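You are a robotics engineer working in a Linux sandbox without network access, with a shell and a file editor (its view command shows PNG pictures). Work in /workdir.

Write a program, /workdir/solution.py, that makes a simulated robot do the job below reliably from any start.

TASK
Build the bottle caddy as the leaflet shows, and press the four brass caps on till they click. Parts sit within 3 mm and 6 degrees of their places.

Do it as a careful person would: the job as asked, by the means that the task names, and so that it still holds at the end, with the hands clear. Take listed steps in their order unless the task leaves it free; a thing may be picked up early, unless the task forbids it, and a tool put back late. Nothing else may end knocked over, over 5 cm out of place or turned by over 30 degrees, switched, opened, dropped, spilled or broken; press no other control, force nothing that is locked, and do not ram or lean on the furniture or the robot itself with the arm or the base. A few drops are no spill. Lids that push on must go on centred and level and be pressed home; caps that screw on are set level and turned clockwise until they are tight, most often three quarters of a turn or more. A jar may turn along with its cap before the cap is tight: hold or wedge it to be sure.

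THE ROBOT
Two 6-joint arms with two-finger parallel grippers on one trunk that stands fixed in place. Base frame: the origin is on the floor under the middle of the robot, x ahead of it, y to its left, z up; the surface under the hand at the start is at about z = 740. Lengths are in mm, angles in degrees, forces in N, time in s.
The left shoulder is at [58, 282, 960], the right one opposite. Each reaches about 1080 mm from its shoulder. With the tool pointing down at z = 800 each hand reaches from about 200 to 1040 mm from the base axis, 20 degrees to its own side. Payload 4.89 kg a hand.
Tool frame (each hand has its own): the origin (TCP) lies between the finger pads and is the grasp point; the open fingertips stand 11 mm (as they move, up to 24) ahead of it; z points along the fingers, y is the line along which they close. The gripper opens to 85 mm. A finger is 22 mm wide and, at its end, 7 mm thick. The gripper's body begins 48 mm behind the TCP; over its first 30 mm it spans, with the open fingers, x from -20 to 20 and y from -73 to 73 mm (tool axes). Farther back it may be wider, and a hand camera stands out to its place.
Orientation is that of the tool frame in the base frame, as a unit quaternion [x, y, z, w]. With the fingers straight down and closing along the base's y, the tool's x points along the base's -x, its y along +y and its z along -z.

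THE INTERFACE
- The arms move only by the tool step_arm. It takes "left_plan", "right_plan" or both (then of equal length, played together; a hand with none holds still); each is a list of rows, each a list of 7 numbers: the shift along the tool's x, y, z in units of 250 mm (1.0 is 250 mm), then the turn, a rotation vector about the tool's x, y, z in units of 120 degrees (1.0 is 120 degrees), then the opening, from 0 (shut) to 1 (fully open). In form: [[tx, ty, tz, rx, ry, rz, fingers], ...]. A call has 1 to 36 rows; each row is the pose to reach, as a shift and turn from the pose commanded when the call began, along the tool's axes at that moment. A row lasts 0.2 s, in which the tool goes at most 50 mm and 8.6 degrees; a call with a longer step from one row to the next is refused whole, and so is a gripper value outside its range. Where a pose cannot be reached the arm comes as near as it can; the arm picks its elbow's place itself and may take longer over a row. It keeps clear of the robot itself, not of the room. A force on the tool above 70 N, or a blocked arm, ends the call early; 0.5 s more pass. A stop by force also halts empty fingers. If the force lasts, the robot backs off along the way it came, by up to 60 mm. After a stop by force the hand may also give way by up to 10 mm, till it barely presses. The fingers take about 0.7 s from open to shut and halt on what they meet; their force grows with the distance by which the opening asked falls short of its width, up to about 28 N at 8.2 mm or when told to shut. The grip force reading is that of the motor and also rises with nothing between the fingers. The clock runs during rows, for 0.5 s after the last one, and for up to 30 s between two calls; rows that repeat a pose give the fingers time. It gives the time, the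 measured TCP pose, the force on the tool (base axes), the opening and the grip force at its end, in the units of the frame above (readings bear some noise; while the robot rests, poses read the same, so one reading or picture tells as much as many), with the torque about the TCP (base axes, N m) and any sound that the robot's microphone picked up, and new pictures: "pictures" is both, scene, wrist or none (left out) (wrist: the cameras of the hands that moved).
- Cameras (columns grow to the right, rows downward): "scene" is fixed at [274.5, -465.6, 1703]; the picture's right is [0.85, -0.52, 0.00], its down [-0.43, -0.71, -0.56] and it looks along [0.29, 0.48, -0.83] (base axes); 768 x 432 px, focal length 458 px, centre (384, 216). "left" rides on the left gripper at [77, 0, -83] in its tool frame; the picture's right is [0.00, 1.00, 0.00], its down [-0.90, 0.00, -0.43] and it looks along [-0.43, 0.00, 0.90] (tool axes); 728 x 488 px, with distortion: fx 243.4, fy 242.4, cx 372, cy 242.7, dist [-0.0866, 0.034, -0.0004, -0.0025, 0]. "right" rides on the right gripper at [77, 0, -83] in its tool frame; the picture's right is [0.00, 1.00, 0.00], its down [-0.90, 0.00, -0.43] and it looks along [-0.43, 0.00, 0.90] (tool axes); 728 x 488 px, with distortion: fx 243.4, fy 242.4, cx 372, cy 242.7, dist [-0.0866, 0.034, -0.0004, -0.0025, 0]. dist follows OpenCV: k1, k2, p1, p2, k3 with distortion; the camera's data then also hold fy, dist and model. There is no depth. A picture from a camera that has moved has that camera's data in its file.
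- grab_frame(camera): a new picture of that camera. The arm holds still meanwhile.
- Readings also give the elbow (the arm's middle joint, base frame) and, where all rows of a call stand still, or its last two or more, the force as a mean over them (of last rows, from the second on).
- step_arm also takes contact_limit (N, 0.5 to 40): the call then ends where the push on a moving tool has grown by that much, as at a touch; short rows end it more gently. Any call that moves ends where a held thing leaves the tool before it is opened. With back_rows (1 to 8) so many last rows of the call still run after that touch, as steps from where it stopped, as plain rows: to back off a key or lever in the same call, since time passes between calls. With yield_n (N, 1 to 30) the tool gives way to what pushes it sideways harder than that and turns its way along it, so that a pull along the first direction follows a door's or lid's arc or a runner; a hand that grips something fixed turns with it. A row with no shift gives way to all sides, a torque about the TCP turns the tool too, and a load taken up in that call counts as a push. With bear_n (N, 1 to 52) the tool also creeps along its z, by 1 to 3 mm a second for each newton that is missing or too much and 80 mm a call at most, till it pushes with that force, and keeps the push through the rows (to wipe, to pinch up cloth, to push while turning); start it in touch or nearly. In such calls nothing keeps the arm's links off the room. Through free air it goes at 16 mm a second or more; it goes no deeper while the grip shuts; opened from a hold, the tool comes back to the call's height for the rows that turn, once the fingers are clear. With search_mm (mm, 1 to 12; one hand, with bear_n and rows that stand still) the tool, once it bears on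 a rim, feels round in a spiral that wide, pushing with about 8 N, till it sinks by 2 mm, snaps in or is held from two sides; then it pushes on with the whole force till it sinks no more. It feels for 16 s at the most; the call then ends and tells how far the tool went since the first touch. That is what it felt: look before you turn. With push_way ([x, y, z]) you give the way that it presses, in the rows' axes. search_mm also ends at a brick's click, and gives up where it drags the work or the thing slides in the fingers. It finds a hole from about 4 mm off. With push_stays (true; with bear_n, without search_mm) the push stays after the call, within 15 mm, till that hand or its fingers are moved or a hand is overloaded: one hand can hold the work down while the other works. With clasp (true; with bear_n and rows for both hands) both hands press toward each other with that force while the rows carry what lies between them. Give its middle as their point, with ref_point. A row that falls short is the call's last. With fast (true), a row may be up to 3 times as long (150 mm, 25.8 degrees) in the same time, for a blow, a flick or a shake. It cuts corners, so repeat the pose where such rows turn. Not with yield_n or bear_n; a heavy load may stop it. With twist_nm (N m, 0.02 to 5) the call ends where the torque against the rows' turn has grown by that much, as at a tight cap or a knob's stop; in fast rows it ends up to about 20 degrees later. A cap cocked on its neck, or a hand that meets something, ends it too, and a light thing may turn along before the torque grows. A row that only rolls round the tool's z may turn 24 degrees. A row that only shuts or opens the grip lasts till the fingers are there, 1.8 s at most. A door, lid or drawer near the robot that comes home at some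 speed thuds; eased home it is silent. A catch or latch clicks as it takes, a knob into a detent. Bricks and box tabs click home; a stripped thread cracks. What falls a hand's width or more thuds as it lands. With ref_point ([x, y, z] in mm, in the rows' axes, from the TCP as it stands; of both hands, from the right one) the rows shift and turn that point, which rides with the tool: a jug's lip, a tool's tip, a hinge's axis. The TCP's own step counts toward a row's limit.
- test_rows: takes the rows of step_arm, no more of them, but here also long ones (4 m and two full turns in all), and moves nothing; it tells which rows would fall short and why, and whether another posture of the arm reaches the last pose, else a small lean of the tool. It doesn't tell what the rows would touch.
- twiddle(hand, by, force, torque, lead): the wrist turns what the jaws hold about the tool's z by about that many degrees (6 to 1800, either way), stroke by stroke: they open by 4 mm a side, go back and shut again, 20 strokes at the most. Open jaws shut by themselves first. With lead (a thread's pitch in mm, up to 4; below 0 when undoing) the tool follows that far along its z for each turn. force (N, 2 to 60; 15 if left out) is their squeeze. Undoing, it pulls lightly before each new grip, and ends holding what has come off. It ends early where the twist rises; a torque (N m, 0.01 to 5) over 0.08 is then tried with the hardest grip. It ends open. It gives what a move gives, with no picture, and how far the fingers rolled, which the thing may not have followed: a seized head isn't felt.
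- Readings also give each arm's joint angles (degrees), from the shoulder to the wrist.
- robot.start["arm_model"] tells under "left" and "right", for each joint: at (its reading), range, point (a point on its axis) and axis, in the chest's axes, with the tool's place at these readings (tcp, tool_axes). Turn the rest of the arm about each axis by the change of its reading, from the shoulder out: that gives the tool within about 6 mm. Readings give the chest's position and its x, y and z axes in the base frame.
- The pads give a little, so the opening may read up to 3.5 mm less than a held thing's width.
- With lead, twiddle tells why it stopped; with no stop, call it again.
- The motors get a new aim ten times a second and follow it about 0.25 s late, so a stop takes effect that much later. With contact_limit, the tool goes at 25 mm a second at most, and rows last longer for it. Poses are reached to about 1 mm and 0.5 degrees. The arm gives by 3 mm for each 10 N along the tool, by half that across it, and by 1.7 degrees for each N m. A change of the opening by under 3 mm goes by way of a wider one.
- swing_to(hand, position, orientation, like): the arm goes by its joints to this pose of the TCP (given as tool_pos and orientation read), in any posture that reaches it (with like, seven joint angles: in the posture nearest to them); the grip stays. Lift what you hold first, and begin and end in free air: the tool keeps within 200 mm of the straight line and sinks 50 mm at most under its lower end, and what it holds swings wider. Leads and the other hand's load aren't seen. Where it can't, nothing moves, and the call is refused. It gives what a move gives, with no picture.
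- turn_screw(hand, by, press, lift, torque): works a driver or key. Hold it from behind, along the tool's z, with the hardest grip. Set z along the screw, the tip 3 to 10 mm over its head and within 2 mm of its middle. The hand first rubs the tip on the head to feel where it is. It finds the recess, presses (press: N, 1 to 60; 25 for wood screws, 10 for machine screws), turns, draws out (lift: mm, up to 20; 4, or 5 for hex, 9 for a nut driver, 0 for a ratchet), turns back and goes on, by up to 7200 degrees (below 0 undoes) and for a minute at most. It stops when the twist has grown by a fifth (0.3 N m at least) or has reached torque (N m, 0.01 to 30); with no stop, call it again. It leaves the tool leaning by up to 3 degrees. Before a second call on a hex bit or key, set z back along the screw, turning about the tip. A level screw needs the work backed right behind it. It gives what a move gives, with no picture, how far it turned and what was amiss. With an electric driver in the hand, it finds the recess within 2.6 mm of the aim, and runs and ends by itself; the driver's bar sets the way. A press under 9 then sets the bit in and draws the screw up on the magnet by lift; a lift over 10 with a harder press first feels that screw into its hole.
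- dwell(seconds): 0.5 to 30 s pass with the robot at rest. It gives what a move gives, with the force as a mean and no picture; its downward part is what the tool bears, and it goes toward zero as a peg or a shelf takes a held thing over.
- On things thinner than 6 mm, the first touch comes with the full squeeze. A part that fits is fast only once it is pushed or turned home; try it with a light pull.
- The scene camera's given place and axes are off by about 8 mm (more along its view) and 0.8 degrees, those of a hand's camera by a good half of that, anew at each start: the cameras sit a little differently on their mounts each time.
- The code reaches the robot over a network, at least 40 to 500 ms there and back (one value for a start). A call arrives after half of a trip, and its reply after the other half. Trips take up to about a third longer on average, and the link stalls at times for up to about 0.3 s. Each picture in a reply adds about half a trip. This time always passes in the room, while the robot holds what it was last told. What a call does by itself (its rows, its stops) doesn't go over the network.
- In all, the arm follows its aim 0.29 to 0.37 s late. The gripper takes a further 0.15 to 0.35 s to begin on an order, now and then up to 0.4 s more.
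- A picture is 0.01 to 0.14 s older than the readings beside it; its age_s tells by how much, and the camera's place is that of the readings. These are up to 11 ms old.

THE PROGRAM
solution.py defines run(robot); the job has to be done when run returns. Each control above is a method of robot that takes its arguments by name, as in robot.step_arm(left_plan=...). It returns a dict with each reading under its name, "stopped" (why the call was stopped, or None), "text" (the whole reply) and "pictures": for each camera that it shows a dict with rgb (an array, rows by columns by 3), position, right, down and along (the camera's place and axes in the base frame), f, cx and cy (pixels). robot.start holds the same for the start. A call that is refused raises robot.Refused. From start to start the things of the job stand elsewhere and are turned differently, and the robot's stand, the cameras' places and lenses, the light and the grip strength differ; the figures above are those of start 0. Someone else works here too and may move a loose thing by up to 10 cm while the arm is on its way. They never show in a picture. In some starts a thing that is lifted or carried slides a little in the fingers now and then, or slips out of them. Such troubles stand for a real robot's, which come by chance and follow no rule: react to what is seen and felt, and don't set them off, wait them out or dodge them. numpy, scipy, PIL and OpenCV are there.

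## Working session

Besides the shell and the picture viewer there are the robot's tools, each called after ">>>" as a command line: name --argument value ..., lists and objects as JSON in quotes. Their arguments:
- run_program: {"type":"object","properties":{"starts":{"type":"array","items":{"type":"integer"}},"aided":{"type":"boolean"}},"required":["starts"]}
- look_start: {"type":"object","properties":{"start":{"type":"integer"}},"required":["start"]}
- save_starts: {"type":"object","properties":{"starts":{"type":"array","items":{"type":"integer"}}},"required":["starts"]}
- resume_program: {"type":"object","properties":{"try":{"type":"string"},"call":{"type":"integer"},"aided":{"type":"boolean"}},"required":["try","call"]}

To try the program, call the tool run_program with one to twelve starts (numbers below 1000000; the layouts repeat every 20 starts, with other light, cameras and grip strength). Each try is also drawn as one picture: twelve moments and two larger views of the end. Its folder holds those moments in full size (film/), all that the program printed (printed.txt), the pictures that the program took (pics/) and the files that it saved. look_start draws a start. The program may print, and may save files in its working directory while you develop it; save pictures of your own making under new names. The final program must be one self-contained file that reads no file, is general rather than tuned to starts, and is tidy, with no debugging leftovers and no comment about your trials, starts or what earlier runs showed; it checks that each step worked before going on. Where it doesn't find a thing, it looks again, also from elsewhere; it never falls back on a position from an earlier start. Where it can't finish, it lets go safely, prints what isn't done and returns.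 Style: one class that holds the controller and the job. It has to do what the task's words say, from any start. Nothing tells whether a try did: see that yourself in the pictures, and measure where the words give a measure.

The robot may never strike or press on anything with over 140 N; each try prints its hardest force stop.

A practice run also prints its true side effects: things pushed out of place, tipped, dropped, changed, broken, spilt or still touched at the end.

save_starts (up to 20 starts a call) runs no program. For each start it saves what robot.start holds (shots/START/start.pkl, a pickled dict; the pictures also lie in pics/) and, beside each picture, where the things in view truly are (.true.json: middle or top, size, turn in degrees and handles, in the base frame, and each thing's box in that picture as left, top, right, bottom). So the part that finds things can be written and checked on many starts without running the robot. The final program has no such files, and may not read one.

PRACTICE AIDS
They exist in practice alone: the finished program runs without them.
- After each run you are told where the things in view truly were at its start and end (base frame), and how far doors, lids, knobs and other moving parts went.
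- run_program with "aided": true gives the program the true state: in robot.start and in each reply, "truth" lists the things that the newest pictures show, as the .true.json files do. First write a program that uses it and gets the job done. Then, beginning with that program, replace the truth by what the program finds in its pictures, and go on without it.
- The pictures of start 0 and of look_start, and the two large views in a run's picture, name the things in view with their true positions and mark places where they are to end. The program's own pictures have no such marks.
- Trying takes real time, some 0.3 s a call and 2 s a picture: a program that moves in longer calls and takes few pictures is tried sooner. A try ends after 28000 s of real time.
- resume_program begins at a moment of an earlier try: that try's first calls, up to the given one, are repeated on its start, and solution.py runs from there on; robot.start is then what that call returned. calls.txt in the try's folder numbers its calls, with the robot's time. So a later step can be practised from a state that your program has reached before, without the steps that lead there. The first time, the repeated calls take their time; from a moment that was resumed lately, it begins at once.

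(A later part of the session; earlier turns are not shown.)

```bash
cd /workdir && cat src/c_motion.py src/z_run.py
```

```text
class CaddyBuilder:
    """Holds the controller of both arms and the job."""

    def __init__(self, robot):
        self.robot = robot
        self.reply = robot.start
        self.tool, self.width, self.force, self.aim, self.opening = {}, {}, {}, {}, {}
        self.mount = {hand: MOUNT for hand in HANDS}
        self.shoulder = {hand: np.add(robot.start["arm_model"][hand]["point"][0], robot.start["chest position"])
                         for hand in HANDS}
        self.first_joints = {hand: list(map(float, robot.start[f"{hand}_joint angles"])) for hand in HANDS}
        self.twists = {hand: [] for hand in HANDS}
        self.load = {hand: None for hand in HANDS}
        self.calibrated = self.clicked = False
        self.read(robot.start)
        for hand in HANDS:
            self.aim[hand], self.opening[hand] = self.tool[hand], min(85.0, self.width[hand])
        self.things, self.tried, self.table = [], [], None
        self.furniture = {kind: self.add(kind) for kind in ("leaflet", "base", "rack", "stand")}
        self.base = self.furniture["base"]
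        self.parts = [self.add(kind, place, self.furniture[store]) for store in STOCK for kind, place in STOCK[store]]
        self.parts += [self.add(kind) for kind in SEATS if not HANDLING[kind].store for _ in SEATS[kind]]

    # ------------------------------------------------------------ controller

    def read(self, reply):
        """Takes in the readings of a reply, and notices a load that is gone."""
        self.reply = reply
        for hand in HANDS:
            self.tool[hand] = pose(reply[f"{hand}_tool_pos"])
            self.tool[hand][:3, :3] = Rotation.from_quat(reply[f"{hand}_orientation"]).as_matrix()
            self.width[hand] = reply[f"{hand}_gripper_width"]
            self.force[hand] = np.array(reply.get(f"{hand}_mean force", reply[f"{hand}_force"]))
        heard = reply.get("heard") or ""
        if "snap" in heard or "pop" in heard:
            self.clicked = heard.rfind("snap") > heard.rfind("pop")
        for hand, part in self.load.items():
            if part:
                before, part.pose = part.pose, self.tool[hand] @ part.grip
                if self.width[hand] < part.span / 2 or f"({hand} hand): the held thing left" in (reply["stopped"] or ""):
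                    part.pose[:3, 3] = (before[:3, 3] + part.pose[:3, 3]) / 2
                    self.lose(part)
                    self.aim.update(self.tool)
                    raise RuntimeError(f"the {part.kind} slipped out of the fingers")

    def view_of(self, hand, picture):
        """A picture with its camera's pose. The tool's reading gives the place; the camera's
        own data give the axes more finely, once their slight steady error is taken out."""
        axes = Rotation.from_matrix(np.c_[picture["right"], picture["down"], picture["along"]] @ MOUNT[:3, :3].T)
        self.twists[hand].append((Rotation.from_matrix(self.tool[hand][:3, :3]) * axes.inv()).as_rotvec())
        tool = self.tool[hand].copy()
        tool[:3, :3] = (Rotation.from_rotvec(np.mean(self.twists[hand][-12:], 0)) * axes).as_matrix()
        self.tool[hand] = tool
        fingers = self.hand_bodies(hand)[:-1] + self.hand_bodies(OTHER[hand])
        loads = [body for part in self.load.values() if part for body in bodies_of(part.form, part.pose)]
        return SimpleNamespace(hand=hand, rgb=picture["rgb"], tool=tool, camera=tool @ self.mount[hand], weight=1.0,
                               fingers=fingers, hands=fingers + loads,
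                               focal=(picture["f"], picture.get("fy", picture["f"])),
                               centre=(picture["cx"] - 0.5, picture["cy"] - 0.5), dist=picture.get("dist", np.zeros(5)))

    def look(self, hand):
        return self.view_of(hand, self.robot.grab_frame(camera=hand)["pictures"][hand])

    def posture(self, hand, tool):
        """How the arm stands with the tool at a pose: the heading of its plane, the turn of its last
        joint, how far its two long links stretch, and points along the middle of its wrist and forearm."""
        wrist = placed(tool, (0, 0, -242))
        x, y, _ = wrist - self.shoulder[hand]
        heading = np.arctan2(y, x) + SIDE[hand] * np.arcsin(min(1, 134 / np.hypot(x, y)))
        across = np.array([-np.sin(heading), np.cos(heading), 0])
        link = unit(np.cross(tool[:3, 2], across))
        knuckle = wrist - 100 * link
        up = np.cross(knuckle - self.shoulder[hand], across)
        bend = np.arccos(np.clip((up @ up + 392 ** 2 - 426 ** 2) / (2 * 392 * length(up)), -1, 1))
        forearm = unit(np.sin(bend) * up + np.cos(bend) * np.cross(up, across))
        corner = knuckle + SIDE[hand] * 127 * across
        return SimpleNamespace(heading=np.degrees(heading), turn=np.degrees(np.arctan2(-link @ tool[:3, 1], -link @ tool[:3, 0])),
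                               stretch=length(up), axis=np.r_[np.linspace(wrist, knuckle, 3), np.linspace(knuckle, corner, 4),
                                                              np.linspace(corner, corner + 392 * forearm, 10)])

    def spare_reach(self, hand, tool):
        """How far a pose is from the limits of the arm: of its reach, of its joints,
        and of its nearness to itself and the trunk. Negative where it cannot get there."""
        arm = self.posture(hand, tool)
        x, y, _ = arm.axis[0] - self.shoulder[hand]
        return min(808 - arm.stretch, 10 * (168 - abs(arm.turn)), 10 * (58 + SIDE[hand] * arm.heading),
                   arm.stretch - 152 - 4 * tilt_of(tool @ DOWN), x - 110, np.hypot(x, y) - 200)

    def arm_room(self, hand, tool, bodies):
        """The gap between some bodies or the table, and the arm behind the hand."""
        return clearance(self.posture(hand, tool).axis, bodies, ARM_RADIUS + 40) - ARM_RADIUS

    def line(self, hand, start, end, step=45.0, turn=8.0):
        """Poses along a straight line; the wrist turns the way that its range allows."""
        first, last = (self.posture(hand, tool) for tool in (start, end))
        yaws = [yaw_of(tool @ DOWN) for tool in (start, end)]
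        leans = [pose(yaw=-yaw) @ tool for yaw, tool in zip(yaws, (start, end))]
        swing = last.turn - first.turn + wrapped(last.heading - first.heading)
        swing += wrapped(yaws[1] - yaws[0] - swing)
        lean, shift = offset(*leans) * (0, 0, 0, 1, 1, 1), end[:3, 3] - start[:3, 3]
        count = int(max(length(shift) / step, (abs(swing) + length(lean)) / turn)) + 1
        poses = []
        for share in np.arange(1, count + 1) / count:
            poses.append(pose(yaw=yaws[0] + share * swing) @ leans[0] @ nudge(share * lean))
            poses[-1][:3, 3] = start[:3, 3] + share * shift
        return poses

    def arrived(self, hand):
        miss = offset(self.aim[hand], self.tool[hand])
        return max(length(miss[:3]), length(miss[3:])) < 15 + 0.4 * length(self.force[hand])

    def play(self, hand, poses, opening=None, **options):
        """Sends poses as rows. Returns why the arm was stopped, or None."""
        if opening is not None:
            self.opening[hand] = min(85, opening)
        while poses:
            steps = [offset(self.aim[hand], target) for target in poses[:36]]
            count = next((i for i, step in enumerate(steps) if length(step[3:]) > 170), len(steps))
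            rows = [[*map(float, step[:3] / 250), *map(float, step[3:] / 120), float(self.opening[hand] / 85)]
                    for step in steps[:count]]
            self.read(self.robot.step_arm(**{f"{hand}_plan": rows}, pictures="none", **options))
            self.aim[hand], poses = poses[count - 1], poses[count:]
            if not (self.reply["stopped"] or poses or self.arrived(hand)):
                self.read(self.robot.dwell(seconds=0.7))
            if self.reply["stopped"] or not (poses or self.arrived(hand)):
                self.aim[hand] = self.tool[hand]
                if "blocked" in (self.reply["stopped"] or ""):
                    raise RuntimeError(f"the {hand} arm was blocked")
                return self.reply["stopped"] or "the pose was not reached"
        return None

    def move(self, hand, *targets, step=45.0, turn=8.0, **options):
        poses = []
        for target in targets:
            poses += self.line(hand, poses[-1] if poses else self.aim[hand], target, step, turn)
        return self.play(hand, poses + poses[-1:], **options)

    def grip(self, hand, opening):
        return self.play(hand, [self.aim[hand]] * 2, opening)

    def settle(self, hand, target):
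        """Moves to a pose. The arm's error changes a little from spot to spot, so not all of it is taken out."""
        self.move(hand, target)
        error = self.tool[hand][:3, 3] - target[:3, 3]
        if length(np.cross(error, target[:3, 2])) > 0.8:
            self.move(hand, shifted(self.aim[hand], -max(0.5, 1 - 0.75 / length(error)) * error))

    # ------------------------------------------------------------ the things on the table

    def add(self, kind, matrix=np.eye(4), holder=None):
        """A thing's holder is what it stands in. In a hand, its grip is its pose there and its span what lies
        between the pads. Its seat is its place on the base once it is built in. It is lost until it is found."""
        self.things.append(SimpleNamespace(kind=kind, form=SHAPES[kind], pose=matrix, holder=holder,
                                           grip=None, span=0, seat=None, lost=holder is None))
        return self.things[-1]

    def of_kind(self, kind):
        return [thing for thing in self.things if thing.kind == kind]

    def group(self, thing):
        """A thing with all that stands in it."""
        return [thing] + [other for other in self.things if other.holder is thing]

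    def whole(self, thing):
        return compound([(each.form, inverse(thing.pose) @ each.pose) for each in self.group(thing)])

    def put(self, thing, matrix):
        change = matrix @ inverse(thing.pose)
        for each in self.group(thing):
            each.pose = change @ each.pose
        thing.lost = False

    def unload(self, part):
        part.grip = None
        self.load = {hand: None if load is part else load for hand, load in self.load.items()}

    def lose(self, thing):
        self.unload(thing)
        thing.lost, thing.holder, thing.seat = True, None, None

    def astray(self, part):
        """Whether a part lies otherwise than the kit came."""
        return part.holder is None and (HANDLING[part.kind].store is not None or tilt_of(part.pose) > 4)

    def known(self, *skipped):
        return [thing for thing in self.things
                if thing.grip is None and not (thing.holder or thing).lost and all(thing is not s for s in skipped)]

    def obstacles(self, *skipped):
        return [body for thing in self.known(*skipped) for body in bodies_of(thing.form, thing.pose)]

    # ------------------------------------------------------------ getting about

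    def hand_bodies(self, hand):
        return bodies_of(gripper_shape(round(self.width[hand])), self.tool[hand])

    def surroundings(self, hand):
        """All that a hand has to keep clear of; a lost thing may still be where it was."""
        things = [thing for thing in self.things if thing is not self.load[hand] and not (thing.lost and thing.kind in SEATS)]
        return [body for thing in things for body in bodies_of(thing.form, thing.pose)] + self.hand_bodies(OTHER[hand])

    def room(self, hand, tool, bodies):
        """The gap between some bodies or the table, and the arm, the hand and its load at a pose."""
        part = self.load[hand]
        points = gripper_shape(round(max(self.opening[hand], self.width[hand]))).skin
        points = np.r_[points, placed(part.grip, part.form.skin)] if part else points
        return min(clearance(placed(tool, points), bodies), self.arm_room(hand, tool, bodies))

    def within_reach(self, hand, tool, spare=3.0):
        """The pose, drawn toward the shoulder as far as it takes for the arm to get there."""
        inward = unit((self.shoulder[hand] - tool[:3, 3]) * (1, 1, 0))
        nearer = (shifted(tool, inward * distance) for distance in range(0, 200, 5))
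        return next((each for each in nearer if self.spare_reach(hand, each) >= spare), tool)

    def route(self, hand, target):
        """Stops on a free way to a pose: straight there, or up, across and down. None if there is none."""
        start, bodies = self.aim[hand], self.surroundings(hand)

        def free(a, b, margin):
            poses = self.line(hand, a, b, 18, 8)
            return (all(self.spare_reach(hand, tool) > -4 for tool in poses)
                    and all(self.room(hand, tool, bodies) >= margin for tool in poses))

        ends = [min(4, self.room(hand, tool, bodies)) - 2 for tool in (start, target)]
        if ends[1] < -2 or self.spare_reach(hand, target) <= -4:
            return None
        for margin in (30, 18) if self.load[hand] else (18,):
            if free(start, target, margin):
                return [target]
            for upright, height in product((False, True), np.arange(max(start[2, 3], target[2, 3]), 1200, 20)):
                up, over = (raised(levelled(tool @ DOWN) @ DOWN if upright else tool, height - tool[2, 3])
                            for tool in (start, target))
                up, over = self.within_reach(hand, up, 0), self.within_reach(hand, over, 0)
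                if free(up, over, margin) and free(start, up, ends[0]) and free(over, target, ends[1]):
                    return [up, over, target]
        return None

    def travel(self, hand, target, opening=None):
        """Goes to a pose by a free way. Tells whether the hand got there."""
        stops = self.route(hand, target)
        if stops is None:
            return False
        poses = []
        for stop in stops:
            here = poses[-1] if poses else self.aim[hand]
            if length(offset(here, stop)) > 0.5 or stop is target:
                poses += self.line(hand, here, stop, 40) + [stop]
        stopped = self.play(hand, poses)
        if not stopped and opening is not None and abs(opening - self.opening[hand]) >= 1:
            stopped = self.grip(hand, opening)
        if length(self.force[hand]) > 12 or "limit" in (stopped or ""):
            self.back_off(hand)
        return not stopped

    def back_off(self, hand):
        """After a bump, gives way and rises; the nearest thing is not where it was thought to be."""
        points = placed(self.tool[hand], gripper_shape(round(self.width[hand])).skin)
        nearest = min(self.known(), key=lambda thing: gap(points, bodies_of(thing.form, thing.pose), 300), default=self.base)
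        away = shifted(self.tool[hand], 8 * unit(self.force[hand]))
        self.move(hand, away, self.within_reach(hand, raised(away, 120)), contact_limit=10)
        self.lose(nearest.holder or nearest)
        raise RuntimeError(f"the {hand} hand bumped into something")

    def park(self, hand):
        """Takes a hand to its resting place; if no straight way leads there, it is raised and swings there by its joints."""
        if length(offset(self.aim[hand], PARKED[hand])) < 10 or self.travel(hand, PARKED[hand]):
            return
        above_all = [solid(box(2000, 2000, (0, 1030)))]
        rise = max(0, 40 - self.room(hand, self.tool[hand], above_all))
        self.move(hand, self.within_reach(hand, raised(self.tool[hand], rise)), contact_limit=10)
        if self.room(hand, self.tool[hand], above_all) < 0:
            raise RuntimeError(f"the {hand} hand cannot get clear")
        target = raised(PARKED[hand], max(0, self.tool[hand][2, 3] - PARKED[hand][2, 3]))
        self.read(self.robot.swing_to(hand=hand, position=target[:3, 3].tolist(), like=self.first_joints[hand],
                                      orientation=Rotation.from_matrix(target[:3, :3]).as_quat().tolist()))
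        self.aim[hand] = self.tool[hand]

    def go(self, hand, *choices, opening=None):
        """Goes to the first of some poses that it can get to, if need be by way of its resting place."""
        if not any(self.travel(hand, target, opening) for target in choices):
            self.park(hand)
            if not any(self.travel(hand, target, opening) for target in choices):
                raise RuntimeError(f"the {hand} hand found no free way")

    def take_turn(self, hand):
        """Gets the other hand out of the way."""
        self.park(OTHER[hand])


def run(robot):
    builder = CaddyBuilder(robot)
    builder.build()
    builder.finish()
```

```bash
cd /workdir && cat src/b2_design.py; grep -n "" runs/017_start122/printed.txt | awk -F: '{print}' | grep -n "" >/dev/null; wc runs/017_start122/printed.txt; head -5 runs/017_start122/printed.txt
```

```text
# ---------------------------------------------------------------- the leaflet's design

CORNERS = [(i * POST_X, j * POST_Y) for i, j in SQUARE]

# How the kit is packed.
BOARDS = ("divider", "divider", "short side", "short side", "long side", "long side", "handle")
STOCK = {"rack": [(kind, pose((37 * (k - 3), 0, 10), 90)) for k, kind in enumerate(BOARDS)],
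         "stand": [("post", pose((60 * k - 90, 0, 20))) for k in range(4)]}

# The steps in their order, and where on the base the parts of each go.
SEATS = {
    "divider": [pose((side * DIVIDER_X, 0, -GROOVE_DEPTH), 90) for side in (-1, 1)],
    "post": [pose((x, y, 0), 90 * k) for k, (x, y) in enumerate(CORNERS)],
    "long side": [pose((0, side * POST_Y, 0)) for side in (-1, 1)],
    "short side": [pose((side * POST_X, 0, 0), 90) for side in (-1, 1)],
    "handle": [pose()],
    "long rail": [pose((0, side * POST_Y, POST_HEIGHT)) for side in (-1, 1)],
    "short rail": [pose((side * POST_X, 0, POST_HEIGHT), 90) for side in (-1, 1)],
    "cap": [pose((x, y, POST_HEIGHT + RAIL_HEIGHT)) for x, y in CORNERS],
}


def grasp_of(matrix, thickness, cost):
    """The hand's pose in a part's frame, what lies between the pads there, and how poor a hold that is."""
    return SimpleNamespace(pose=matrix, thickness=thickness, cost=cost)


def handling(thickness, place, heights, entry, zones, store=None, turns=(0, 180), symmetry=(0, 180)):
    """How a kind of part is held and fitted.

    It is taken to its seat by the usual grasps: from above, at some heights and at a place along it, from
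    its middle toward the camera. entry is the height over the seat at which it meets its hole, groove or
    pin. It can be gripped and stored in each of the turns, and fits its seat in each turn of its symmetry.
    zones are the blocks of it, as a pose and a size, that can be pinched along their y in other ways.
    """
    grasps = [grasp_of(pose(yaw=turn) @ hand_pose((-place, 0, height)), thickness, 0.3 * (height - min(heights)))
              for turn in turns for height in heights]
    return SimpleNamespace(thickness=thickness, grasps=grasps, entry=entry, zones=zones, store=store,
                           turns=[pose(yaw=turn) for turn in turns], symmetry=[pose(yaw=turn) for turn in symmetry])


def zone(height, long, thick, high):
    """A block with its middle at a height, for pinches across its thickness and, if the jaws span it, its height."""
    return [(pose((0, 0, height), roll=roll), size) for roll, size in ((0, (long, thick, high)), (90, (long, high, thick)))
            if size[1] < 80]


AROUND = range(0, 360, 30)
HANDLING = {
    "divider": handling(6, 0, (63, 73), GROOVE_DEPTH, zone(38.5, 152, 6, 77), "rack"),
    "post": handling(24, 0, [76], TENON, [(pose((0, 0, 45), yaw), (24, 24, 90)) for yaw in (0, 90)], "stand",
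                     turns=(0, 90, 180, 270), symmetry=[0]),
    "long side": handling(6, 3, [75], POST_HEIGHT, zone(44.5, 220, 6, 89), "rack"),
    "short side": handling(6, 0, [75], POST_HEIGHT, zone(44.5, 146, 6, 89), "rack"),
    "handle": handling(9, 0, [166], 89, zone(44.5, 226, 9, 89) + zone(120, 150, 9, 60)[:1] + zone(188.5, 100, 9, 23), "rack"),
    "long rail": handling(24, 15, [25.5], DOWEL_TOP - POST_HEIGHT, zone(8, 209, 24, 16)),
    "short rail": handling(24, 32, [25.5], DOWEL_TOP - POST_HEIGHT - 8, zone(8, 135, 24, 16)),
    "cap": handling(20, 0, [26], DOWEL_TOP - POST_HEIGHT - RAIL_HEIGHT,
                    [(pose((0, 0, 4), yaw), (10, 20, 13)) for yaw in range(0, 180, 15)]
                    + [(pose((0, 0, CAP_HEIGHT / 2), roll=90), (10, CAP_HEIGHT, 10))], turns=AROUND, symmetry=AROUND),
}
STORE_DEPTH = {"rack": 21.0, "stand": TENON, None: 0.0}

# How a part may stand in a place: a divider leans in its groove; a post is turned, or stands on the rim of its hole.
LEANS = [pose(roll=lean) for lean in (0, -6, 6, -12, 12)]
POSTURES = {"divider": LEANS, "post": [pose((0, 0, height)) @ turn for height in (0, TENON) for turn in HANDLING["post"].turns]}

# How a part may be put down, the best first. A side is the same upside down. A cap that is gripped aslant
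# is let go just above the table; one that cannot be righted at once is first moved or laid on its side.
UPSIDE_DOWN = pose((0, 0, 89), pitch=180)
STANCES = {"long side": [pose(), UPSIDE_DOWN], "short side": [pose(), UPSIDE_DOWN],
           "cap": [pose(), pose((0, 0, 7)), *(pose((0, 0, CAP_RADIUS + 2), pitch=90) @ pose(yaw=yaw) for yaw in AROUND),
                   pose((0, 0, CAP_HEIGHT), pitch=180)]}
MOST_TILT = 62.0
PAD = np.array(list(product(np.arange(-10, 11, 2), [0], np.arange(-35, 0, 2))), float)


def pinches(kind, *stances):
    """The grasps of a kind of part that suit some stances, each its pose and the level it rests on; the best first."""
    form, found = SHAPES[kind], {}
    weight = 6e-6 * ConvexHull(form.corners).volume
    for frame, (long, thickness, high) in HANDLING[kind].zones:
        spots = [np.linspace(12 - size / 2, size / 2 - 12, int(size / 22)) if size > 48 else [0] if size > 12 else [-6, 0, 6]
                 for size in (long, high)]
        fingertips = box(11, thickness / 2 + 14, (0, 0))
        for pitch in range(0, 360, 15):
            tilts = np.array([tilt_of(matrix @ frame @ pose(pitch=pitch) @ DOWN) for matrix, _ in stances])
            for x, z, depth in product(*spots, (18, 4)) if tilts.max() < MOST_TILT else ():
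                tip = frame @ backed(pose((x, 0, z), pitch=pitch), -depth)
                sunk = [floor + 1.5 - placed(matrix @ tip, fingertips)[:, 2].min() for matrix, floor in stances]
                tip = backed(tip, max(0, *(sunk / np.cos(np.radians(tilts)))))
                pad = placed(inverse(frame) @ tip, PAD)
                pad = placed(frame, pad[(np.abs(pad[:, 0]) < long / 2) & (np.abs(pad[:, 2]) < high / 2)])
                tool = backed(tip, finger_tip(thickness))
                if len(pad) > 8 and gap(placed(inverse(tool), form.skin), gripper_shape(opening_for(thickness)).solids) > 2:
                    cost = ((50 + 0.6 * weight * length(pad.mean(0) - form.middle)) / np.sqrt(len(pad))
                            + 180 / max(8, depth_of(form, tool)) + (tilts ** 2).sum() / 900)
                    found[tuple((tool * (10, 10, 10, 1)).round().flat)] = [grasp_of(tool @ pose(yaw=yaw), thickness, cost) for yaw in (0, 180)]
    return sorted(sum(found.values(), []), key=lambda each: each.cost)


def opening_for(thickness, slack=14):
    return min(85, round(thickness + slack))


def can_meet(first, second):
    """Whether two hands can hold a part by two grasps, about at right angles, each while the other comes or goes."""
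    if not -0.45 < first.pose[:3, 2] @ second.pose[:3, 2] < 0.54:
        return False
    return all(gap(placed(inverse(still.pose) @ backed(moving.pose, distance), gripper_shape(opening_for(moving.thickness)).skin),
                   gripper_shape(round(still.thickness)).solids, 6) >= 6
               for distance, (still, moving) in product((0, 25, 50), ((first, second), (second, first))))


def meeting_frame(left, right):
    """The frame midway between two hands in which both point down alike, each from its own side."""
    matrix = pose((left[:3, 3] + right[:3, 3]) / 2)
    y, z = unit(right[:3, 2] - left[:3, 2]), unit(-right[:3, 2] - left[:3, 2])
    matrix[:3, :3] = np.c_[np.cross(y, z), y, z]
    return matrix


def cheapest(choices):
    return min((choice for choice in choices if choice.cost < np.inf), key=lambda choice: choice.cost, default=None)


AWKWARD = 12.0
ARM_RADIUS = 72.0
PARKED = {"left": hand_pose((420, 520, 1050)), "right": hand_pose((420, -520, 1050))}
SURVEY = {"left": [(520, 130), (720, 340), (560, 640), (450, 400)],
          "right": [(720, -380), (720, -90), (440, -90), (440, -380)]}
MEETINGS = [pose((480, y, z), yaw) for z in (1020, 1080, 1140) for y in (0, -150, 150) for yaw in (0, -30, 30)]
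WORK_AREA = ((250, 1050), (-620, 660))
SEARCH = [np.array(spot) for spot in product((430, 700), (-380, -130, 120, 370))]

# A thing is gone, seen, or surely found where so much of its edges shows.
GONE, SEEN, SURE = 0.3, 0.45, 0.6
 1250 18911 93014 runs/017_start122/printed.txt
    r 2.5 8 [419.9 -519.3 1049.6] yaw 0.0 d [-0.1 0.7 -0.4] F [0.3 -0.3 -0.3] w 85.6    
    l 4.3 5 [521.0 130.1 1017.4] yaw 0.0 d [1.0 0.1 -2.6] F [-0.3 0.7 0.6] w 85.3    
  view 0 left
    l 7.3 9 [719.7 342.0 1020.3] yaw 0.0 d [-0.3 2.0 0.3] F [0.1 0.5 0.2] w 85.3    
  view 1 left
```

```bash
cd /workdir && grep -n '!!\|Trouble\|^==\|install' runs/017_start122/printed.txt | head -70
```

```text
23:!! 26.9 survey survey (-60, 70)
114:== INSTALL divider [38 0 -6] t 146.2
155:== INSTALL divider [-38 0 -6] t 220.6
197:== INSTALL post [117 -80 0] t 276.0
246:== INSTALL post [117 80 0] t 342.4
290:== INSTALL post [-117 -80 0] t 411.3
331:== INSTALL post [-117 80 0] t 467.6
374:== INSTALL long side [0 -80 0] t 533.7
422:!! 610.9 long side stuck at 39.0
438:!! 632.9 long side stuck at 38.5
454:!! 654.6 long side stuck at 38.7
472:!! 684.0 long side stuck at 38.5
487:!! 704.7 long side stuck at 38.2
503:!! 726.5 long side stuck at 38.5
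513:!! 731.1 long side TROUBLE the long side did not go in
514:Trouble: the long side did not go in.
516:!! 736.8 long side relay long side early limit 0 0s left [2 -0 74] z[-0.0 0.0 -1.0] t6 o0 c0.0 to [559 295 750] yaw 180 tilt 0 c1.1
538:!! 761.8 long side slid [-1.6 -5.0 -0.8]
562:!! 811.4 long side trace long side 8 views 97+8 [562 295 750] yaw 180 tilt 0 sup 0.99 n 1005 88s 
581:!! 881.1 long side trace long side 8 views 105+8 [562 295 750] yaw 180 tilt 0 sup 0.96 n 1152 77s 
582:!! 881.1 long side in rack 
583:== INSTALL long side [0 -80 0] t 881.1
632:== INSTALL long side [0 80 0] t 964.3
633:!! 964.3 long side relay long side  limit inf 13s left [-101 0 82] z[0.5 0.0 -0.9] t6 o20 c22.1 to [559 332 750] yaw 180 tilt 0 c23.9
715:== INSTALL short side [117 0 0] t 1086.7
752:!! 1143.3 short side stuck at 6.4
761:!! 1143.3 short side slid [-0.4 3.2 2.1]
793:== INSTALL short side [-117 0 0] t 1188.9
841:== INSTALL handle [0 0 0] t 1248.2
883:!! 1288.7 handle slid [0.6 4.5 -0.0]
897:== INSTALL long rail [0 -80 90] t 1308.8
946:== INSTALL long rail [0 80 90] t 1372.0
993:== INSTALL short rail [117 0 90] t 1430.8
1038:== INSTALL short rail [-117 0 90] t 1492.4
1087:== INSTALL cap [117 -80 106] t 1550.6
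1131:== INSTALL cap [117 80 106] t 1609.8
1168:== INSTALL cap [-117 -80 106] t 1662.2
1209:== INSTALL cap [-117 80 106] t 1717.4
1250:============================================================================================================================================================================================================================================================================================================================================================================================================================================================================================================================================================================================================================================================================================================================================================================================================================================================================================================================================================================================================================================================================================================================================================================================================================================================================================================================================================================================================================================================================================================================================================
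```

```bash
cd /workdir && cat src/dev_log.py | head -160; grep -n '!!\|Trouble' runs/017_start138/printed.txt | head -50
```

```text
import pickle as _pickle, time as _time, traceback as _tb
def _K(t): return {'corner post':'post','slotted divider':'divider','handle board':'handle','caddy base':'base','post cap':'cap'}.get(t['name'],t['name'])
def _P(t): return pose((*t['centre'][:2],t['foot_top_z'][0]+(13 if 'post' in t['name'] else 20 if 'base' in t['name'] else 0)),t['yaw'])
def _f(a,n=1): return '['+' '.join('%.*f'%(n,x) for x in np.ravel(a))+']'
def _p(m): return '%s yaw %.0f tilt %.0f'%(_f(m[:3,3],0),yaw_of(m),tilt_of(m))
def _h(h): return '%s %s z%s t%d o%d c%.1f'%(h.hand,_f(h.grasp.pose[:3,3],0),_f(h.grasp.pose[:3,2],1),h.grasp.thickness,getattr(h,'opening',0),h.cost)
class Dev(CaddyBuilder):
    def __init__(self, robot):
        self.metas=[]; self.tag=''; self.truth=None; self.goal=None; self.states={}; self.troubles=0; self.marks=[]
        np.set_printoptions(precision=2,suppress=True,linewidth=200)
        super().__init__(robot)
    def add(self,*a):
        t=super().add(*a); t.number=len(self.things)-1; return t
    def note(self,*a):
        print('!!',self.reply['time'],self.tag,*a)
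    def look(self,hand):
        r=self.robot.grab_frame(camera=hand); self.truth=r.get('truth')
        if r.get('heard'): self.note('heard in look',r['heard'])
        return self.view_of(hand,r['pictures'][hand])
    def view_of(self,hand,picture):
        v=super().view_of(hand,picture)
        m={k:x for k,x in vars(v).items() if k!='rgb'}; m['tag']=self.tag; m['time']=self.reply['time']; m['width']=self.width[hand]; m['truth']=self.truth
        m['things']=[(t.kind,t.pose,t.grip,t.seat) for t in self.things]; m['holders']=[(t.holder and t.holder.number,t.lost) for t in self.things]
        v.index=len(self.metas); self.metas.append(m)
        print('  view',v.index,hand)
        self.check_truth(hand)
        return v
    def read(self,reply):
        if reply['time']>2900 or self.troubles>12: raise SystemExit('watchdog')
        if reply.get('heard') and reply['heard']!='snap': self.note('heard',reply['heard'],reply['time'])
        if reply['stopped'] and 'as much as was asked' not in reply['stopped']: self.note('stopped',reply['stopped'][:90],_f(reply['left_tool_pos'],0),_f(reply['right_tool_pos'],0),reply['left_gripper_width'],reply['right_gripper_width'])
        super().read(reply)
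    def play(self,hand,poses,opening=None,**o):
        r=super().play(hand,poses,opening,**o)
        extra={k:v for k,v in self.reply.items() if not k.startswith(('left','right','chest','stopped')) and k not in('text','pictures','truth','time','stopped','arm_model')}
        rel=''
        if self.goal is not None and self.load[hand]: rel='rel '+_f(offset(self.goal,self.load[hand].pose),1)
        print('   ',hand[0],self.reply['time'],len(poses),_f(self.tool[hand][:3,3]),'yaw %.1f'%yaw_of(self.tool[hand]@DOWN),'d',_f(self.tool[hand][:3,3]-poses[-1][:3,3]),'F',_f(self.force[hand]),'w',self.width[hand],rel,('CONTACT' if r and 'as much as was asked' in r else r) or '',extra or '',o.get('contact_limit',''))
        if r=='the pose was not reached': self.note('not reached',hand,_f(self.tool[hand][:3,3]-poses[-1][:3,3]),_f(self.force[hand]),_p(poses[-1]@DOWN),self.reply.get('text','')[:150].replace('\n',' '))
        return r
    def route(self,hand,target):
        t=_time.time();r=super().route(hand,target)
        if r is None or _time.time()-t>3: print('  route',hand,_f(target[:3,3]),r and len(r),'%.1fs'%(_time.time()-t))
        return r
    def park(self,hand):
        sw=self.robot.swing_to if hasattr(self.robot,'swing_to') else None
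        if _tb.extract_stack()[-2].name=='go': self.note('no way at first',hand,_p(self.aim[hand]@DOWN))
        super().park(hand)
        if length(offset(self.aim[hand],PARKED[hand]))>1e-6 and self.aim[hand] is self.tool[hand]: self.note('SWUNG',hand,_p(self.aim[hand]@DOWN))
    def sightings(self,thing,views,area):
        r=super().sightings(thing,views,area)
        print('  sightings',thing.kind,[_f((*m[:2,3],yaw_of(m)),0) for m in r]); return r
    def survey(self,shift=(0,0)):
        if self.metas: self.note('survey',shift)
        return super().survey(shift)
    def measure(self,thing,views,spread,point=(0,0,0),**k):
        b=thing.pose;f=super().measure(thing,views,spread,point,**k)
        print('  measure',thing.kind,thing.number,'d',_f(offset(b@pose(point),f.pose@pose(point))),'n %d sup %.2f'%(f.count,f.support),'' if f.seen else 'UNSEEN',
              'vs seat '+_f(offset(self.base.pose@thing.seat@pose(point),f.pose@pose(point))) if thing.seat is not None else '')
        return f
    def measure_grip(self,views,part,tool,widen,slide):
        f=super().measure_grip(views,part,tool,widen,slide)
        print('  grip',widen,slide,'d',_f(offset(np.eye(4),inverse(tool)@f.pose@inverse(part.grip))),'n %d sup %.2f'%(f.count,f.support))
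        return f
    def update_grip(self,hand,*a,**k):
        b=self.load[hand].grip; super().update_grip(hand,*a,**k)
        d=offset(np.eye(4),self.load[hand].grip@inverse(b))[[0,2,4]]
        if np.abs(d).max()>3: self.note('slid',_f(d))
        self.check_truth(hand,'after update')
    def check_truth(self,hand,tag=''):
        L=self.load[hand]
        if L and self.truth:
            c=placed(L.pose,(L.form.skin.min(0)+L.form.skin.max(0))/2)
            T=sorted((t for t in self.truth if _K(t)==L.kind),key=lambda t:length(c-t['centre']))
            if T and length(c-T[0]['centre'])<35: print('     truth of load in tool axes',_f(self.tool[hand][:3,:3].T@(T[0]['centre']-c)),'tilt',T[0].get('tilt'),'own tilt %.1f'%tilt_of(L.pose),tag)
    def post_watcher(self,hand,*a):
        r=super().post_watcher(hand,*a)
        if not r: self.note('no watcher')
        return r
    def insert(self,hand,goal,*a,**k):
        self.goal=goal; print('  INSERT',self.load[hand].kind); t=self.reply['time']
        try: super().insert(hand,goal,*a,**k)
        finally: self.goal=None
        print('  INSERTED %.0f'%(self.reply['time']-t))
    def slide_in(self,hand,goal,*a):
        super().slide_in(hand,goal,*a)
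        if self.height_over(hand,goal)>3 and not self.clicked: self.note('stuck at %.1f'%self.height_over(hand,goal))
    def plan_relay(self,part,holds,seat=None):
        t=_time.time(); p=super().plan_relay(part,holds,seat)
        self.note('relay',part.kind,'early' if seat is None else '','limit %.0f'%getattr(self,'limit',0),'%.0fs'%(_time.time()-t),*(['NO PLAN'] if p is None else [_h(p.hold),'to',_p(p.goal),'c%.1f'%p.cost]+(['GIVER',_h(p.giver)] if p.giver else [])))
        return p
    def trace(self,part,views,*g):
        t=_time.time(); f=super().trace(part,views,*g); tr=''
        c=placed(f.pose,(part.form.skin.min(0)+part.form.skin.max(0))/2)
        T=sorted((t for m in self.metas[-len(views):] for t in m['truth'] or () if _K(t)==part.kind),key=lambda t:length(c-t['centre']))
        if T: tr='truth off %.1f tilt %s'%(length(c-T[0]['centre']),T[0].get('tilt'))
        self.note('trace',part.kind,part.number,'views %d+%d'%(len(self.metas)-len(views),len(views)),_p(f.pose),'sup %.2f n %d %.0fs'%(f.support,f.count,_time.time()-t),tr)
        return f
    def has_risen(self,part,views):
        r=super().has_risen(part,views)
        if r: self.note('RISEN',part.number,_p(part.pose))
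        return r
    def take_in(self,part):
        super().take_in(part)
        if part.holder: self.note('in',part.holder.kind,'seated' if part.seat is not None else '')
    def lose(self,thing):
        if not thing.lost and _tb.extract_stack()[-2].name=='check_neighbours': self.note('neighbour gone',thing.kind,thing.number)
        super().lose(thing)
    def close_on(self,hand,tool,hover):
        if _tb.extract_stack()[-2].name=='straighten': self.note('STRAIGHTEN')
        return super().close_on(hand,tool,hover)
    def calibrate_camera(self,hand):
        self.tag='cal'; r=super().calibrate_camera(hand)
        print('mount',hand,_f(offset(MOUNT,self.mount[hand]),2),'base',_f(self.base.pose[:3,3],2),yaw_of(self.base.pose)); return r
    def take_stock(self):
        self.tag='survey'; super().take_stock()
        for t in self.things: print('  thing',t.number,t.kind,_f((*t.pose[:3,3],yaw_of(t.pose))))
    def snapshot(self):
        self.states[self.reply['time']]=_pickle.dumps(dict(shoulder=self.shoulder,table=self.table,mount=self.mount,aim=self.aim,opening=self.opening,twists=self.twists,tried=self.tried,
            load={h:p and p.number for h,p in self.load.items()},
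            things=[{**{k:v for k,v in vars(t).items() if k!='form'},'holder':t.holder and t.holder.number} for t in self.things]))
    def relay(self,part,seat=None,limit=np.inf):
        self.snapshot(); self.limit=limit; return super().relay(part,seat,limit)
    def install(self,kind,seat):
        if globals().get('STOP_AT')==kind: raise SystemExit
        self.tag=kind; print('== INSTALL',kind,_f(seat[:3,3],0),'t',self.reply['time'])
        return super().install(kind,seat)
    def advance(self):
        self.snapshot()
        try: super().advance()
        except (RuntimeError,self.robot.Refused) as e: self.note('TROUBLE',e); self.troubles+=1; raise
        except LookupError as e: self.note('GIVE UP',e,_tb.format_exc() if type(e) is not LookupError else ''); raise
    def save(self):
        _pickle.dump(self.metas,open('metas.pkl','wb')); _pickle.dump(self.states,open('states.pkl','wb'))
        print('='*1500)
    def restore(self,blob):
        st=_pickle.loads(blob)
        for k in ('mount','aim','opening','twists','table','shoulder','tried'): setattr(self,k,getattr(self,k) if st[k] is None else st[k])
        for t,d in zip(self.things,st['things']):
            vars(t).update(d); t.form=SHAPES[t.kind]; t.holder=None if d['holder'] is None else self.things[d['holder']]
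        self.load={h:None if n is None else self.things[n] for h,n in st['load'].items()}
        self.take_stock=lambda:None; self.calibrated=True

def run(robot):
    if 'STATE' in globals():
        import base64,zlib
        robot.start=dict(robot.start); robot.start.update(robot.dwell(seconds=0.5)); robot.start.setdefault('arm_model',{h:{'point':[[60,s*420,0]]} for h,s in (('left',1),('right',-1))})
    c=Dev(robot)
    if 'STATE' in globals(): c.restore(zlib.decompress(base64.b64decode(STATE)))
    try: c.build(); c.finish()
    except SystemExit: print('!! WATCHDOG')
    except Exception: print('!!',_tb.format_exc())
    finally: c.save()
396:!! 543.8 long side relay long side  limit inf 16s left [-101 0 82] z[0.5 0.0 -0.9] t6 o20 c22.0 to [510 246 750] yaw 180 tilt 0 c23.1
631:!! 842.2 handle stuck at 34.9
648:!! 863.7 handle stuck at 34.7
664:!! 884.0 handle stuck at 34.7
680:!! 904.2 handle stuck at 34.6
696:!! 924.5 handle stuck at 34.7
712:!! 944.8 handle stuck at 34.8
723:!! 949.4 handle TROUBLE the handle did not go in
724:Trouble: the handle did not go in.
726:!! 954.4 handle relay handle early limit inf 0s left [-0 0 165] z[-0.0 -0.0 -1.0] t9 o0 c0.0 to [510 468 750] yaw -0 tilt 0 c4.2
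766:!! 1036.1 handle trace handle 10 views 126+7 [511 467 750] yaw 180 tilt 0 sup 0.76 n 1368 39s 
782:!! 1094.6 handle trace handle 10 views 133+6 [511 467 749] yaw -180 tilt 0 sup 0.74 n 1244 40s 
783:!! 1094.6 handle in rack 
789:!! 1130.0 handle STRAIGHTEN
803:!! 1148.5 handle STRAIGHTEN
900:!! 1289.9 long rail stuck at 11.5
906:!! 1289.9 long rail slid [2.0 -1.2 -5.8]
1109:!! 1566.4 cap stuck at 11.0
```

```bash
cd /workdir && sed -n 374,440p runs/017_start122/printed.txt | cut -c1-200; echo ....; sed -n 583,632p runs/017_start122/printed.txt | cut -c1-200
```

```text
== INSTALL long side [0 -80 0] t 533.7
    r 540.2 24 [418.8 -518.7 1048.6] yaw -0.3 d [-1.2 1.3 -1.4] F [0.2 -0.3 0.2] w 85.2    
    l 544.7 18 [553.8 375.0 946.8] yaw 0.1 d [-2.8 1.8 -1.1] F [0.1 0.5 0.1] w 38.0    
    l 546.3 2 [553.8 375.0 946.8] yaw 0.1 d [-2.8 1.8 -1.1] F [0.1 -0.2 0.1] w 20.1    
  view 75 left
  measure long side 8 d [-0.3 0.2 -0.1 -0.0 0.0 0.1] n 190 sup 0.97  
    l 548.7 6 [552.9 444.5 891.3] yaw 0.1 d [-4.1 1.5 -1.6] F [0.2 0.0 0.3] w 20.1    
  view 76 left
  measure long side 8 d [0.1 -0.2 -0.4 0.0 0.0 0.0] n 419 sup 0.89  
    l 550.4 2 [553.1 444.3 868.0] yaw 0.1 d [-3.8 1.1 0.5] F [-0.8 0.6 1.2] w 20.1    
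    l 551.6 2 [556.8 443.5 868.2] yaw 0.1 d [-3.2 1.1 1.1] F [0.8 -0.7 0.8] w 20.1    
    l 554.4 2 [558.2 441.9 826.6] yaw 0.1 d [-1.8 -0.5 2.4] F [0.8 -0.7 -0.2] w 20.1    5
    l 555.6 2 [558.1 441.9 823.7] yaw 0.1 d [-1.9 -0.5 1.6] F [0.2 0.5 -0.5] w 20.1    5
    l 557.5 2 [558.4 442.2 823.7] yaw 0.1 d [-1.6 -0.2 1.6] F [-0.8 1.1 0.2] w 5.9    
    l 559.1 4 [559.1 442.9 858.6] yaw 0.1 d [-0.9 0.5 1.5] F [-0.1 0.7 -2.0] w 5.9    
    l 564.2 21 [661.6 82.7 995.1] yaw -95.4 d [-3.0 2.5 1.4] F [0.0 -0.5 -1.1] w 5.9    
  view 77 left
  measure base 1 d [0.1 -0.3 0.0 0.0 0.0 0.1] n 1210 sup 0.85  
  measure post 12 d [-0.3 -0.1 -0.0 -0.2 -0.1 0.1] n 113 sup 0.71  vs seat [-0.2 0.3 -0.4 0.1 -0.3 0.2]
  measure post 13 d [-0.1 0.2 0.0 0.2 -0.1 0.1] n 141 sup 0.79  vs seat [-0.2 0.5 -0.1 0.0 0.1 0.0]
    r 570.8 24 [715.0 -58.8 979.1] yaw 129.7 d [-0.7 -2.1 -0.3] F [-0.6 0.8 0.4] w 85.2    
  view 78 right
  grip 1 0 d [-0.2 -0.1 -0.5 0.0 0.4 0.0] n 163 sup 0.90
    l 573.3 6 [591.5 88.5 947.1] yaw -95.4 d [-3.8 1.2 1.4] F [-0.5 0.1 -0.9] w 5.9    
  view 79 left
  measure base 1 d [-0.1 0.1 0.0 0.0 0.0 0.0] n 2213 sup 0.86  
  measure post 12 d [-0.1 -0.0 -0.0 -0.1 -0.1 -0.0] n 127 sup 0.73  vs seat [-0.2 0.2 -0.4 0.0 -0.3 0.2]
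  measure post 13 d [-0.0 -0.0 -0.0 0.1 -0.0 0.1] n 141 sup 0.80  vs seat [-0.2 0.4 -0.1 0.1 0.1 0.1]
    r 576.1 2 [715.2 -58.7 979.2] yaw 129.7 d [-0.5 -2.0 -0.2] F [0.3 0.1 0.2] w 85.2    
  view 80 right
  grip 1 0 d [0.8 0.0 -0.4 -0.0 -0.1 -0.0] n 184 sup 0.73
  grip 4 0.0 d [1.9 0.0 -0.4 -0.0 -0.1 -0.0] n 182 sup 0.77
  grip 4 12.0 d [2.0 0.0 -0.4 -0.0 -0.1 -0.1] n 182 sup 0.78
  grip 4 24.0 d [2.0 0.0 4.1 -0.0 -4.6 0.0] n 192 sup 0.29
  grip 4 36.0 d [2.1 0.0 20.9 -0.0 0.4 0.0] n 155 sup 0.22
  INSERT long side
    l 578.3 2 [592.3 89.0 927.8] yaw -95.4 d [-3.0 1.7 1.1] F [0.0 0.7 -0.6] w 5.9 rel [1.5 2.3 94.1 -0.6 -0.1 0.2]   
    l 579.5 2 [595.5 87.8 926.3] yaw -95.4 d [-2.1 1.9 0.5] F [0.8 0.3 -0.7] w 5.9 rel [0.5 -0.9 92.6 -0.5 0.0 0.2]   
    l 580.9 3 [595.6 87.8 926.4] yaw -95.4 d [-2.0 1.9 0.6] F [0.0 -0.1 -1.0] w 5.9 rel [0.6 -1.1 92.7 -0.6 -0.1 0.2]   
    l 583.3 8 [595.9 87.1 920.2] yaw -95.4 d [-1.7 1.2 2.1] F [0.3 1.0 1.6] w 5.9 rel [-0.5 -1.5 86.5 -0.6 0.3 0.2]   4
    l 585.0 4 [595.9 87.1 920.1] yaw -95.4 d [-1.7 1.2 2.0] F [0.1 0.3 1.1] w 5.9 rel [-0.5 -1.5 86.4 -0.6 0.3 0.2]   
    l 590.8 25 [596.2 86.6 919.9] yaw -95.4 d [-1.4 0.7 1.8] F [-0.1 -0.1 -0.9] w 5.9 rel [-0.5 -1.8 86.2 -0.6 -0.1 0.2]   
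    l 592.0 2 [596.1 87.4 919.2] yaw -95.4 d [-1.5 1.5 2.2] F [0.2 -0.3 0.9] w 5.9 rel [-0.1 -1.6 85.5 -0.6 0.3 0.2]   4
    l 593.4 2 [597.1 87.0 919.4] yaw -95.4 d [-1.3 1.1 2.4] F [-0.6 -1.4 -0.3] w 5.9 rel [-0.3 -2.5 85.7 -0.5 0.2 0.2]   
    l 597.6 29 [597.3 85.9 873.7] yaw -95.5 d [-1.1 0.0 39.5] F [0.2 -0.2 0.1] w 5.9 rel [-1.5 -3.0 40.0 -0.6 0.3 0.1] CONTACT  4
    l 599.2 4 [597.4 85.9 873.7] yaw -95.4 d [0.1 0.0 1.5] F [0.0 0.1 2.5] w 5.9 rel [-1.5 -3.1 40.0 -0.6 0.3 0.2]   
    l 605.0 25 [597.8 87.5 872.9] yaw -95.5 d [0.5 1.6 0.7] F [-0.4 -0.9 0.7] w 5.9 rel [0.4 -3.0 39.2 -0.4 0.0 0.1]   
    l 610.9 25 [597.2 85.3 872.7] yaw -95.4 d [-0.1 -0.6 1.3] F [-1.8 -3.4 5.4] w 5.9 rel [-1.9 -2.5 39.0 -0.3 0.1 0.2]   
!! 610.9 long side stuck at 39.0
  view 81 left
  view 82 right
  grip 1 0 d [0.6 0.0 0.5 -0.0 0.2 0.0] n 73 sup 0.09
  grip 4 0.0 d [0.3 -0.0 7.8 -0.0 -14.8 0.0] n 124 sup 0.40
  grip 4 12.0 d [6.5 0.0 24.8 -0.0 -0.4 0.0] n 64 sup 0.31
  grip 4 24.0 d [6.5 0.0 25.2 -0.0 -0.5 0.0] n 64 sup 0.35
  grip 4 36.0 d [10.5 0.0 43.9 -0.0 9.1 -0.0] n 39 sup 0.20
    l 613.3 2 [596.3 84.9 878.5] yaw -95.5 d [-1.0 -1.0 -1.1] F [0.4 0.2 -0.9] w 5.9 rel [-2.2 -1.8 44.8 -0.4 -0.1 0.1]   
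    l 614.5 2 [593.8 86.4 877.4] yaw -95.5 d [-1.5 -0.9 -0.5] F [0.3 0.6 -0.6] w 5.9 rel [-0.6 1.2 43.7 -0.1 -0.4 0.1]   
    l 615.7 2 [595.5 87.9 878.0] yaw -95.5 d [-0.6 0.1 -0.2] F [0.0 0.1 -0.7] w 5.9 rel [1.1 -0.3 44.3 -0.1 -0.4 0.1]   
    l 617.2 3 [595.4 87.8 878.0] yaw -95.5 d [-0.7 -0.0 -0.2] F [0.0 -0.0 -0.7] w 5.9 rel [1.0 -0.2 44.3 -0.1 -0.4 0.1]   
    l 619.5 8 [595.5 88.2 872.6] yaw -95.5 d [-0.6 0.4 2.4] F [-0.4 -0.6 0.5] w 5.9 rel [1.2 -0.3 38.9 -0.1 -0.2 0.1] CONTACT  4
    l 621.2 4 [595.6 88.1 872.6] yaw -95.5 d [0.1 -0.1 1.5] F [0.1 0.1 2.4] w 5.9 rel [1.1 -0.4 38.9 -0.1 -0.2 0.1]   
    l 627.0 25 [596.0 87.2 872.4] yaw -95.5 d [0.5 -1.0 1.3] F [-1.2 0.3 3.4] w 5.9 rel [0.5 -0.7 38.7 0.1 -0.4 0.1]   
    l 632.9 25 [595.2 86.3 872.2] yaw -95.5 d [-0.3 -1.9 1.3] F [-0.8 -3.6 5.2] w 5.9 rel [-0.6 -0.1 38.5 -0.0 -0.3 0.1]   
!! 632.9 long side stuck at 38.5
  view 83 left
  view 84 right
....
== INSTALL long side [0 -80 0] t 881.1
    r 910.5 14 [560.2 224.3 945.1] yaw -0.2 d [1.5 -0.4 -2.5] F [-0.3 -0.5 0.6] w 85.2    
    r 912.6 2 [560.1 224.4 945.3] yaw -0.2 d [1.4 -0.3 -2.3] F [0.2 0.0 -0.1] w 19.3    
  view 113 right
  measure long side 8 d [0.1 -0.1 -0.1 0.1 0.1 0.1] n 175 sup 0.99  
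    r 914.6 4 [558.8 293.7 891.7] yaw -0.2 d [0.2 -1.2 -0.8] F [-0.9 -0.8 -0.2] w 20.1    
  view 114 right
  measure long side 8 d [0.1 -0.1 -0.1 0.1 0.1 -0.0] n 312 sup 0.87  
    r 916.3 2 [558.6 294.5 865.3] yaw -0.2 d [0.1 -0.4 -2.1] F [0.2 -0.2 -0.2] w 20.1    
    r 919.1 2 [558.8 295.6 822.1] yaw -0.2 d [0.3 0.7 -2.4] F [-0.4 -0.3 -0.5] w 20.1    5
    r 920.3 2 [560.3 295.3 824.4] yaw -0.2 d [1.8 0.4 -2.4] F [-0.4 0.1 -0.3] w 20.1    5
    r 921.9 2 [560.8 294.9 824.2] yaw -0.2 d [2.3 -0.0 -2.6] F [-0.1 0.0 -0.1] w 6.0    
    r 923.6 4 [561.3 294.2 860.2] yaw -0.2 d [2.8 -0.7 -1.6] F [-0.3 0.8 -1.3] w 6.0    
    r 928.3 19 [666.9 77.0 993.1] yaw 84.1 d [2.2 -1.2 -1.2] F [0.2 -0.3 -0.9] w 6.0    
  view 115 right
  measure base 1 d [-0.8 0.1 0.0 0.0 -0.0 -0.1] n 1103 sup 0.85  
  measure post 12 d [0.2 -0.4 0.0 -0.1 0.2 0.0] n 70 sup 0.90  vs seat [-0.1 -0.2 -0.4 -0.0 -0.1 0.2]
  measure post 13 d [0.2 -0.1 -0.0 0.3 -0.4 0.0] n 121 sup 0.69  vs seat [0.0 0.4 -0.1 0.3 -0.3 0.1]
    l 932.0 10 [430.9 180.2 1052.0] yaw -30.0 d [0.9 0.7 0.9] F [0.2 -0.3 -0.8] w 85.0    
  view 116 left
  grip 1 0 d [-0.4 0.0 -0.7 -0.0 -0.1 0.0] n 211 sup 0.92
    r 934.5 6 [597.2 83.9 944.1] yaw 84.1 d [2.3 -0.5 -2.2] F [-0.1 0.8 -0.4] w 6.0    
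  view 117 right
  measure base 1 d [-0.0 -0.1 0.0 0.0 -0.0 -0.0] n 2076 sup 0.85  
  measure post 12 d [0.3 -0.4 0.0 0.0 0.1 -0.0] n 70 sup 0.91  vs seat [0.2 -0.6 -0.4 -0.0 -0.0 0.1]
  measure post 13 d [0.1 -0.2 0.0 -0.1 -0.3 -0.1] n 145 sup 0.72  vs seat [0.2 0.2 -0.1 0.2 -0.6 0.1]
    l 937.4 2 [431.0 180.3 1052.1] yaw -30.0 d [1.0 0.5 1.0] F [0.5 -0.6 0.6] w 85.0    
  view 118 left
  grip 1 0 d [-0.5 0.0 -0.4 0.0 -0.0 0.1] n 157 sup 0.97
  INSERT long side
    r 939.1 2 [596.2 84.9 924.7] yaw 84.1 d [1.3 0.2 -2.6] F [0.7 -0.6 -1.6] w 6.0 rel [-0.1 1.5 90.4 0.2 -0.2 -0.3]   
    r 940.3 2 [594.9 84.7 927.1] yaw 84.1 d [1.0 0.2 -2.1] F [0.3 0.8 -0.9] w 6.0 rel [0.2 0.2 92.8 0.2 -0.2 -0.3]   
    r 941.7 3 [595.0 84.6 927.2] yaw 84.1 d [1.1 0.1 -2.0] F [-0.1 0.0 -0.7] w 6.0 rel [0.3 0.3 92.9 0.2 -0.2 -0.3]   
    r 944.2 8 [595.6 83.7 919.9] yaw 84.1 d [1.7 -0.8 -1.4] F [-0.1 -0.1 -1.5] w 6.0 rel [1.2 1.0 85.6 0.2 -0.2 -0.3]   4
    r 945.4 2 [595.5 83.8 919.7] yaw 84.1 d [0.8 -0.6 -1.6] F [-0.6 0.4 -0.5] w 6.0 rel [1.1 0.9 85.4 0.2 -0.2 -0.3]   
    r 952.1 29 [596.7 84.3 837.0] yaw 84.2 d [2.0 -0.1 -1.9] F [-3.5 0.3 0.8] w 6.0 rel [0.3 1.6 2.7 -0.2 -0.1 -0.2]   4
    r 953.8 9 [595.5 83.7 834.2] yaw 84.2 d [0.8 -0.7 4.0] F [-0.7 -0.4 0.5] w 6.0 rel [1.0 0.9 -0.1 0.2 -0.0 -0.3] CONTACT  4
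  INSERTED 16
    r 955.9 6 [596.5 84.5 834.4] yaw 84.2 d [1.0 0.8 0.2] F [-0.0 -0.2 0.1] w 10.0    
    r 957.3 2 [596.5 84.5 834.5] yaw 84.2 d [1.0 0.8 0.3] F [0.2 -0.0 0.0] w 20.0    
    r 959.1 5 [596.1 82.8 903.5] yaw 84.2 d [0.8 -1.1 -0.7] F [0.3 0.3 -0.3] w 20.0    
  view 119 left
  measure base 1 d [0.8 -0.4 -0.0 -0.0 -0.0 -0.4] n 1193 sup 0.78  
  measure long side 8 d [-0.0 0.0 0.0 -0.0 0.0 -0.0] n 0 sup 0.00 UNSEEN vs seat [-0.4 -0.2 -0.0 -0.0 -0.0 0.0]
    l 962.6 10 [423.1 523.3 1051.3] yaw -0.1 d [3.1 3.3 1.3] F [-0.8 0.1 0.3] w 85.0    
    r 964.3 4 [687.9 74.8 932.0] yaw 84.2 d [3.1 -0.0 -2.5] F [-0.1 -0.6 0.0] w 20.0    
  view 120 right
  measure base 1 d [-0.7 0.0 -0.0 0.0 -0.0 0.3] n 2483 sup 0.71  
  measure long side 8 d [-0.0 -0.1 -0.6 0.5 0.2 0.0] n 116 sup 0.85  vs seat [-0.4 -0.3 -0.6 0.5 0.2 0.1]
== INSTALL long side [0 80 0] t 964.3
```

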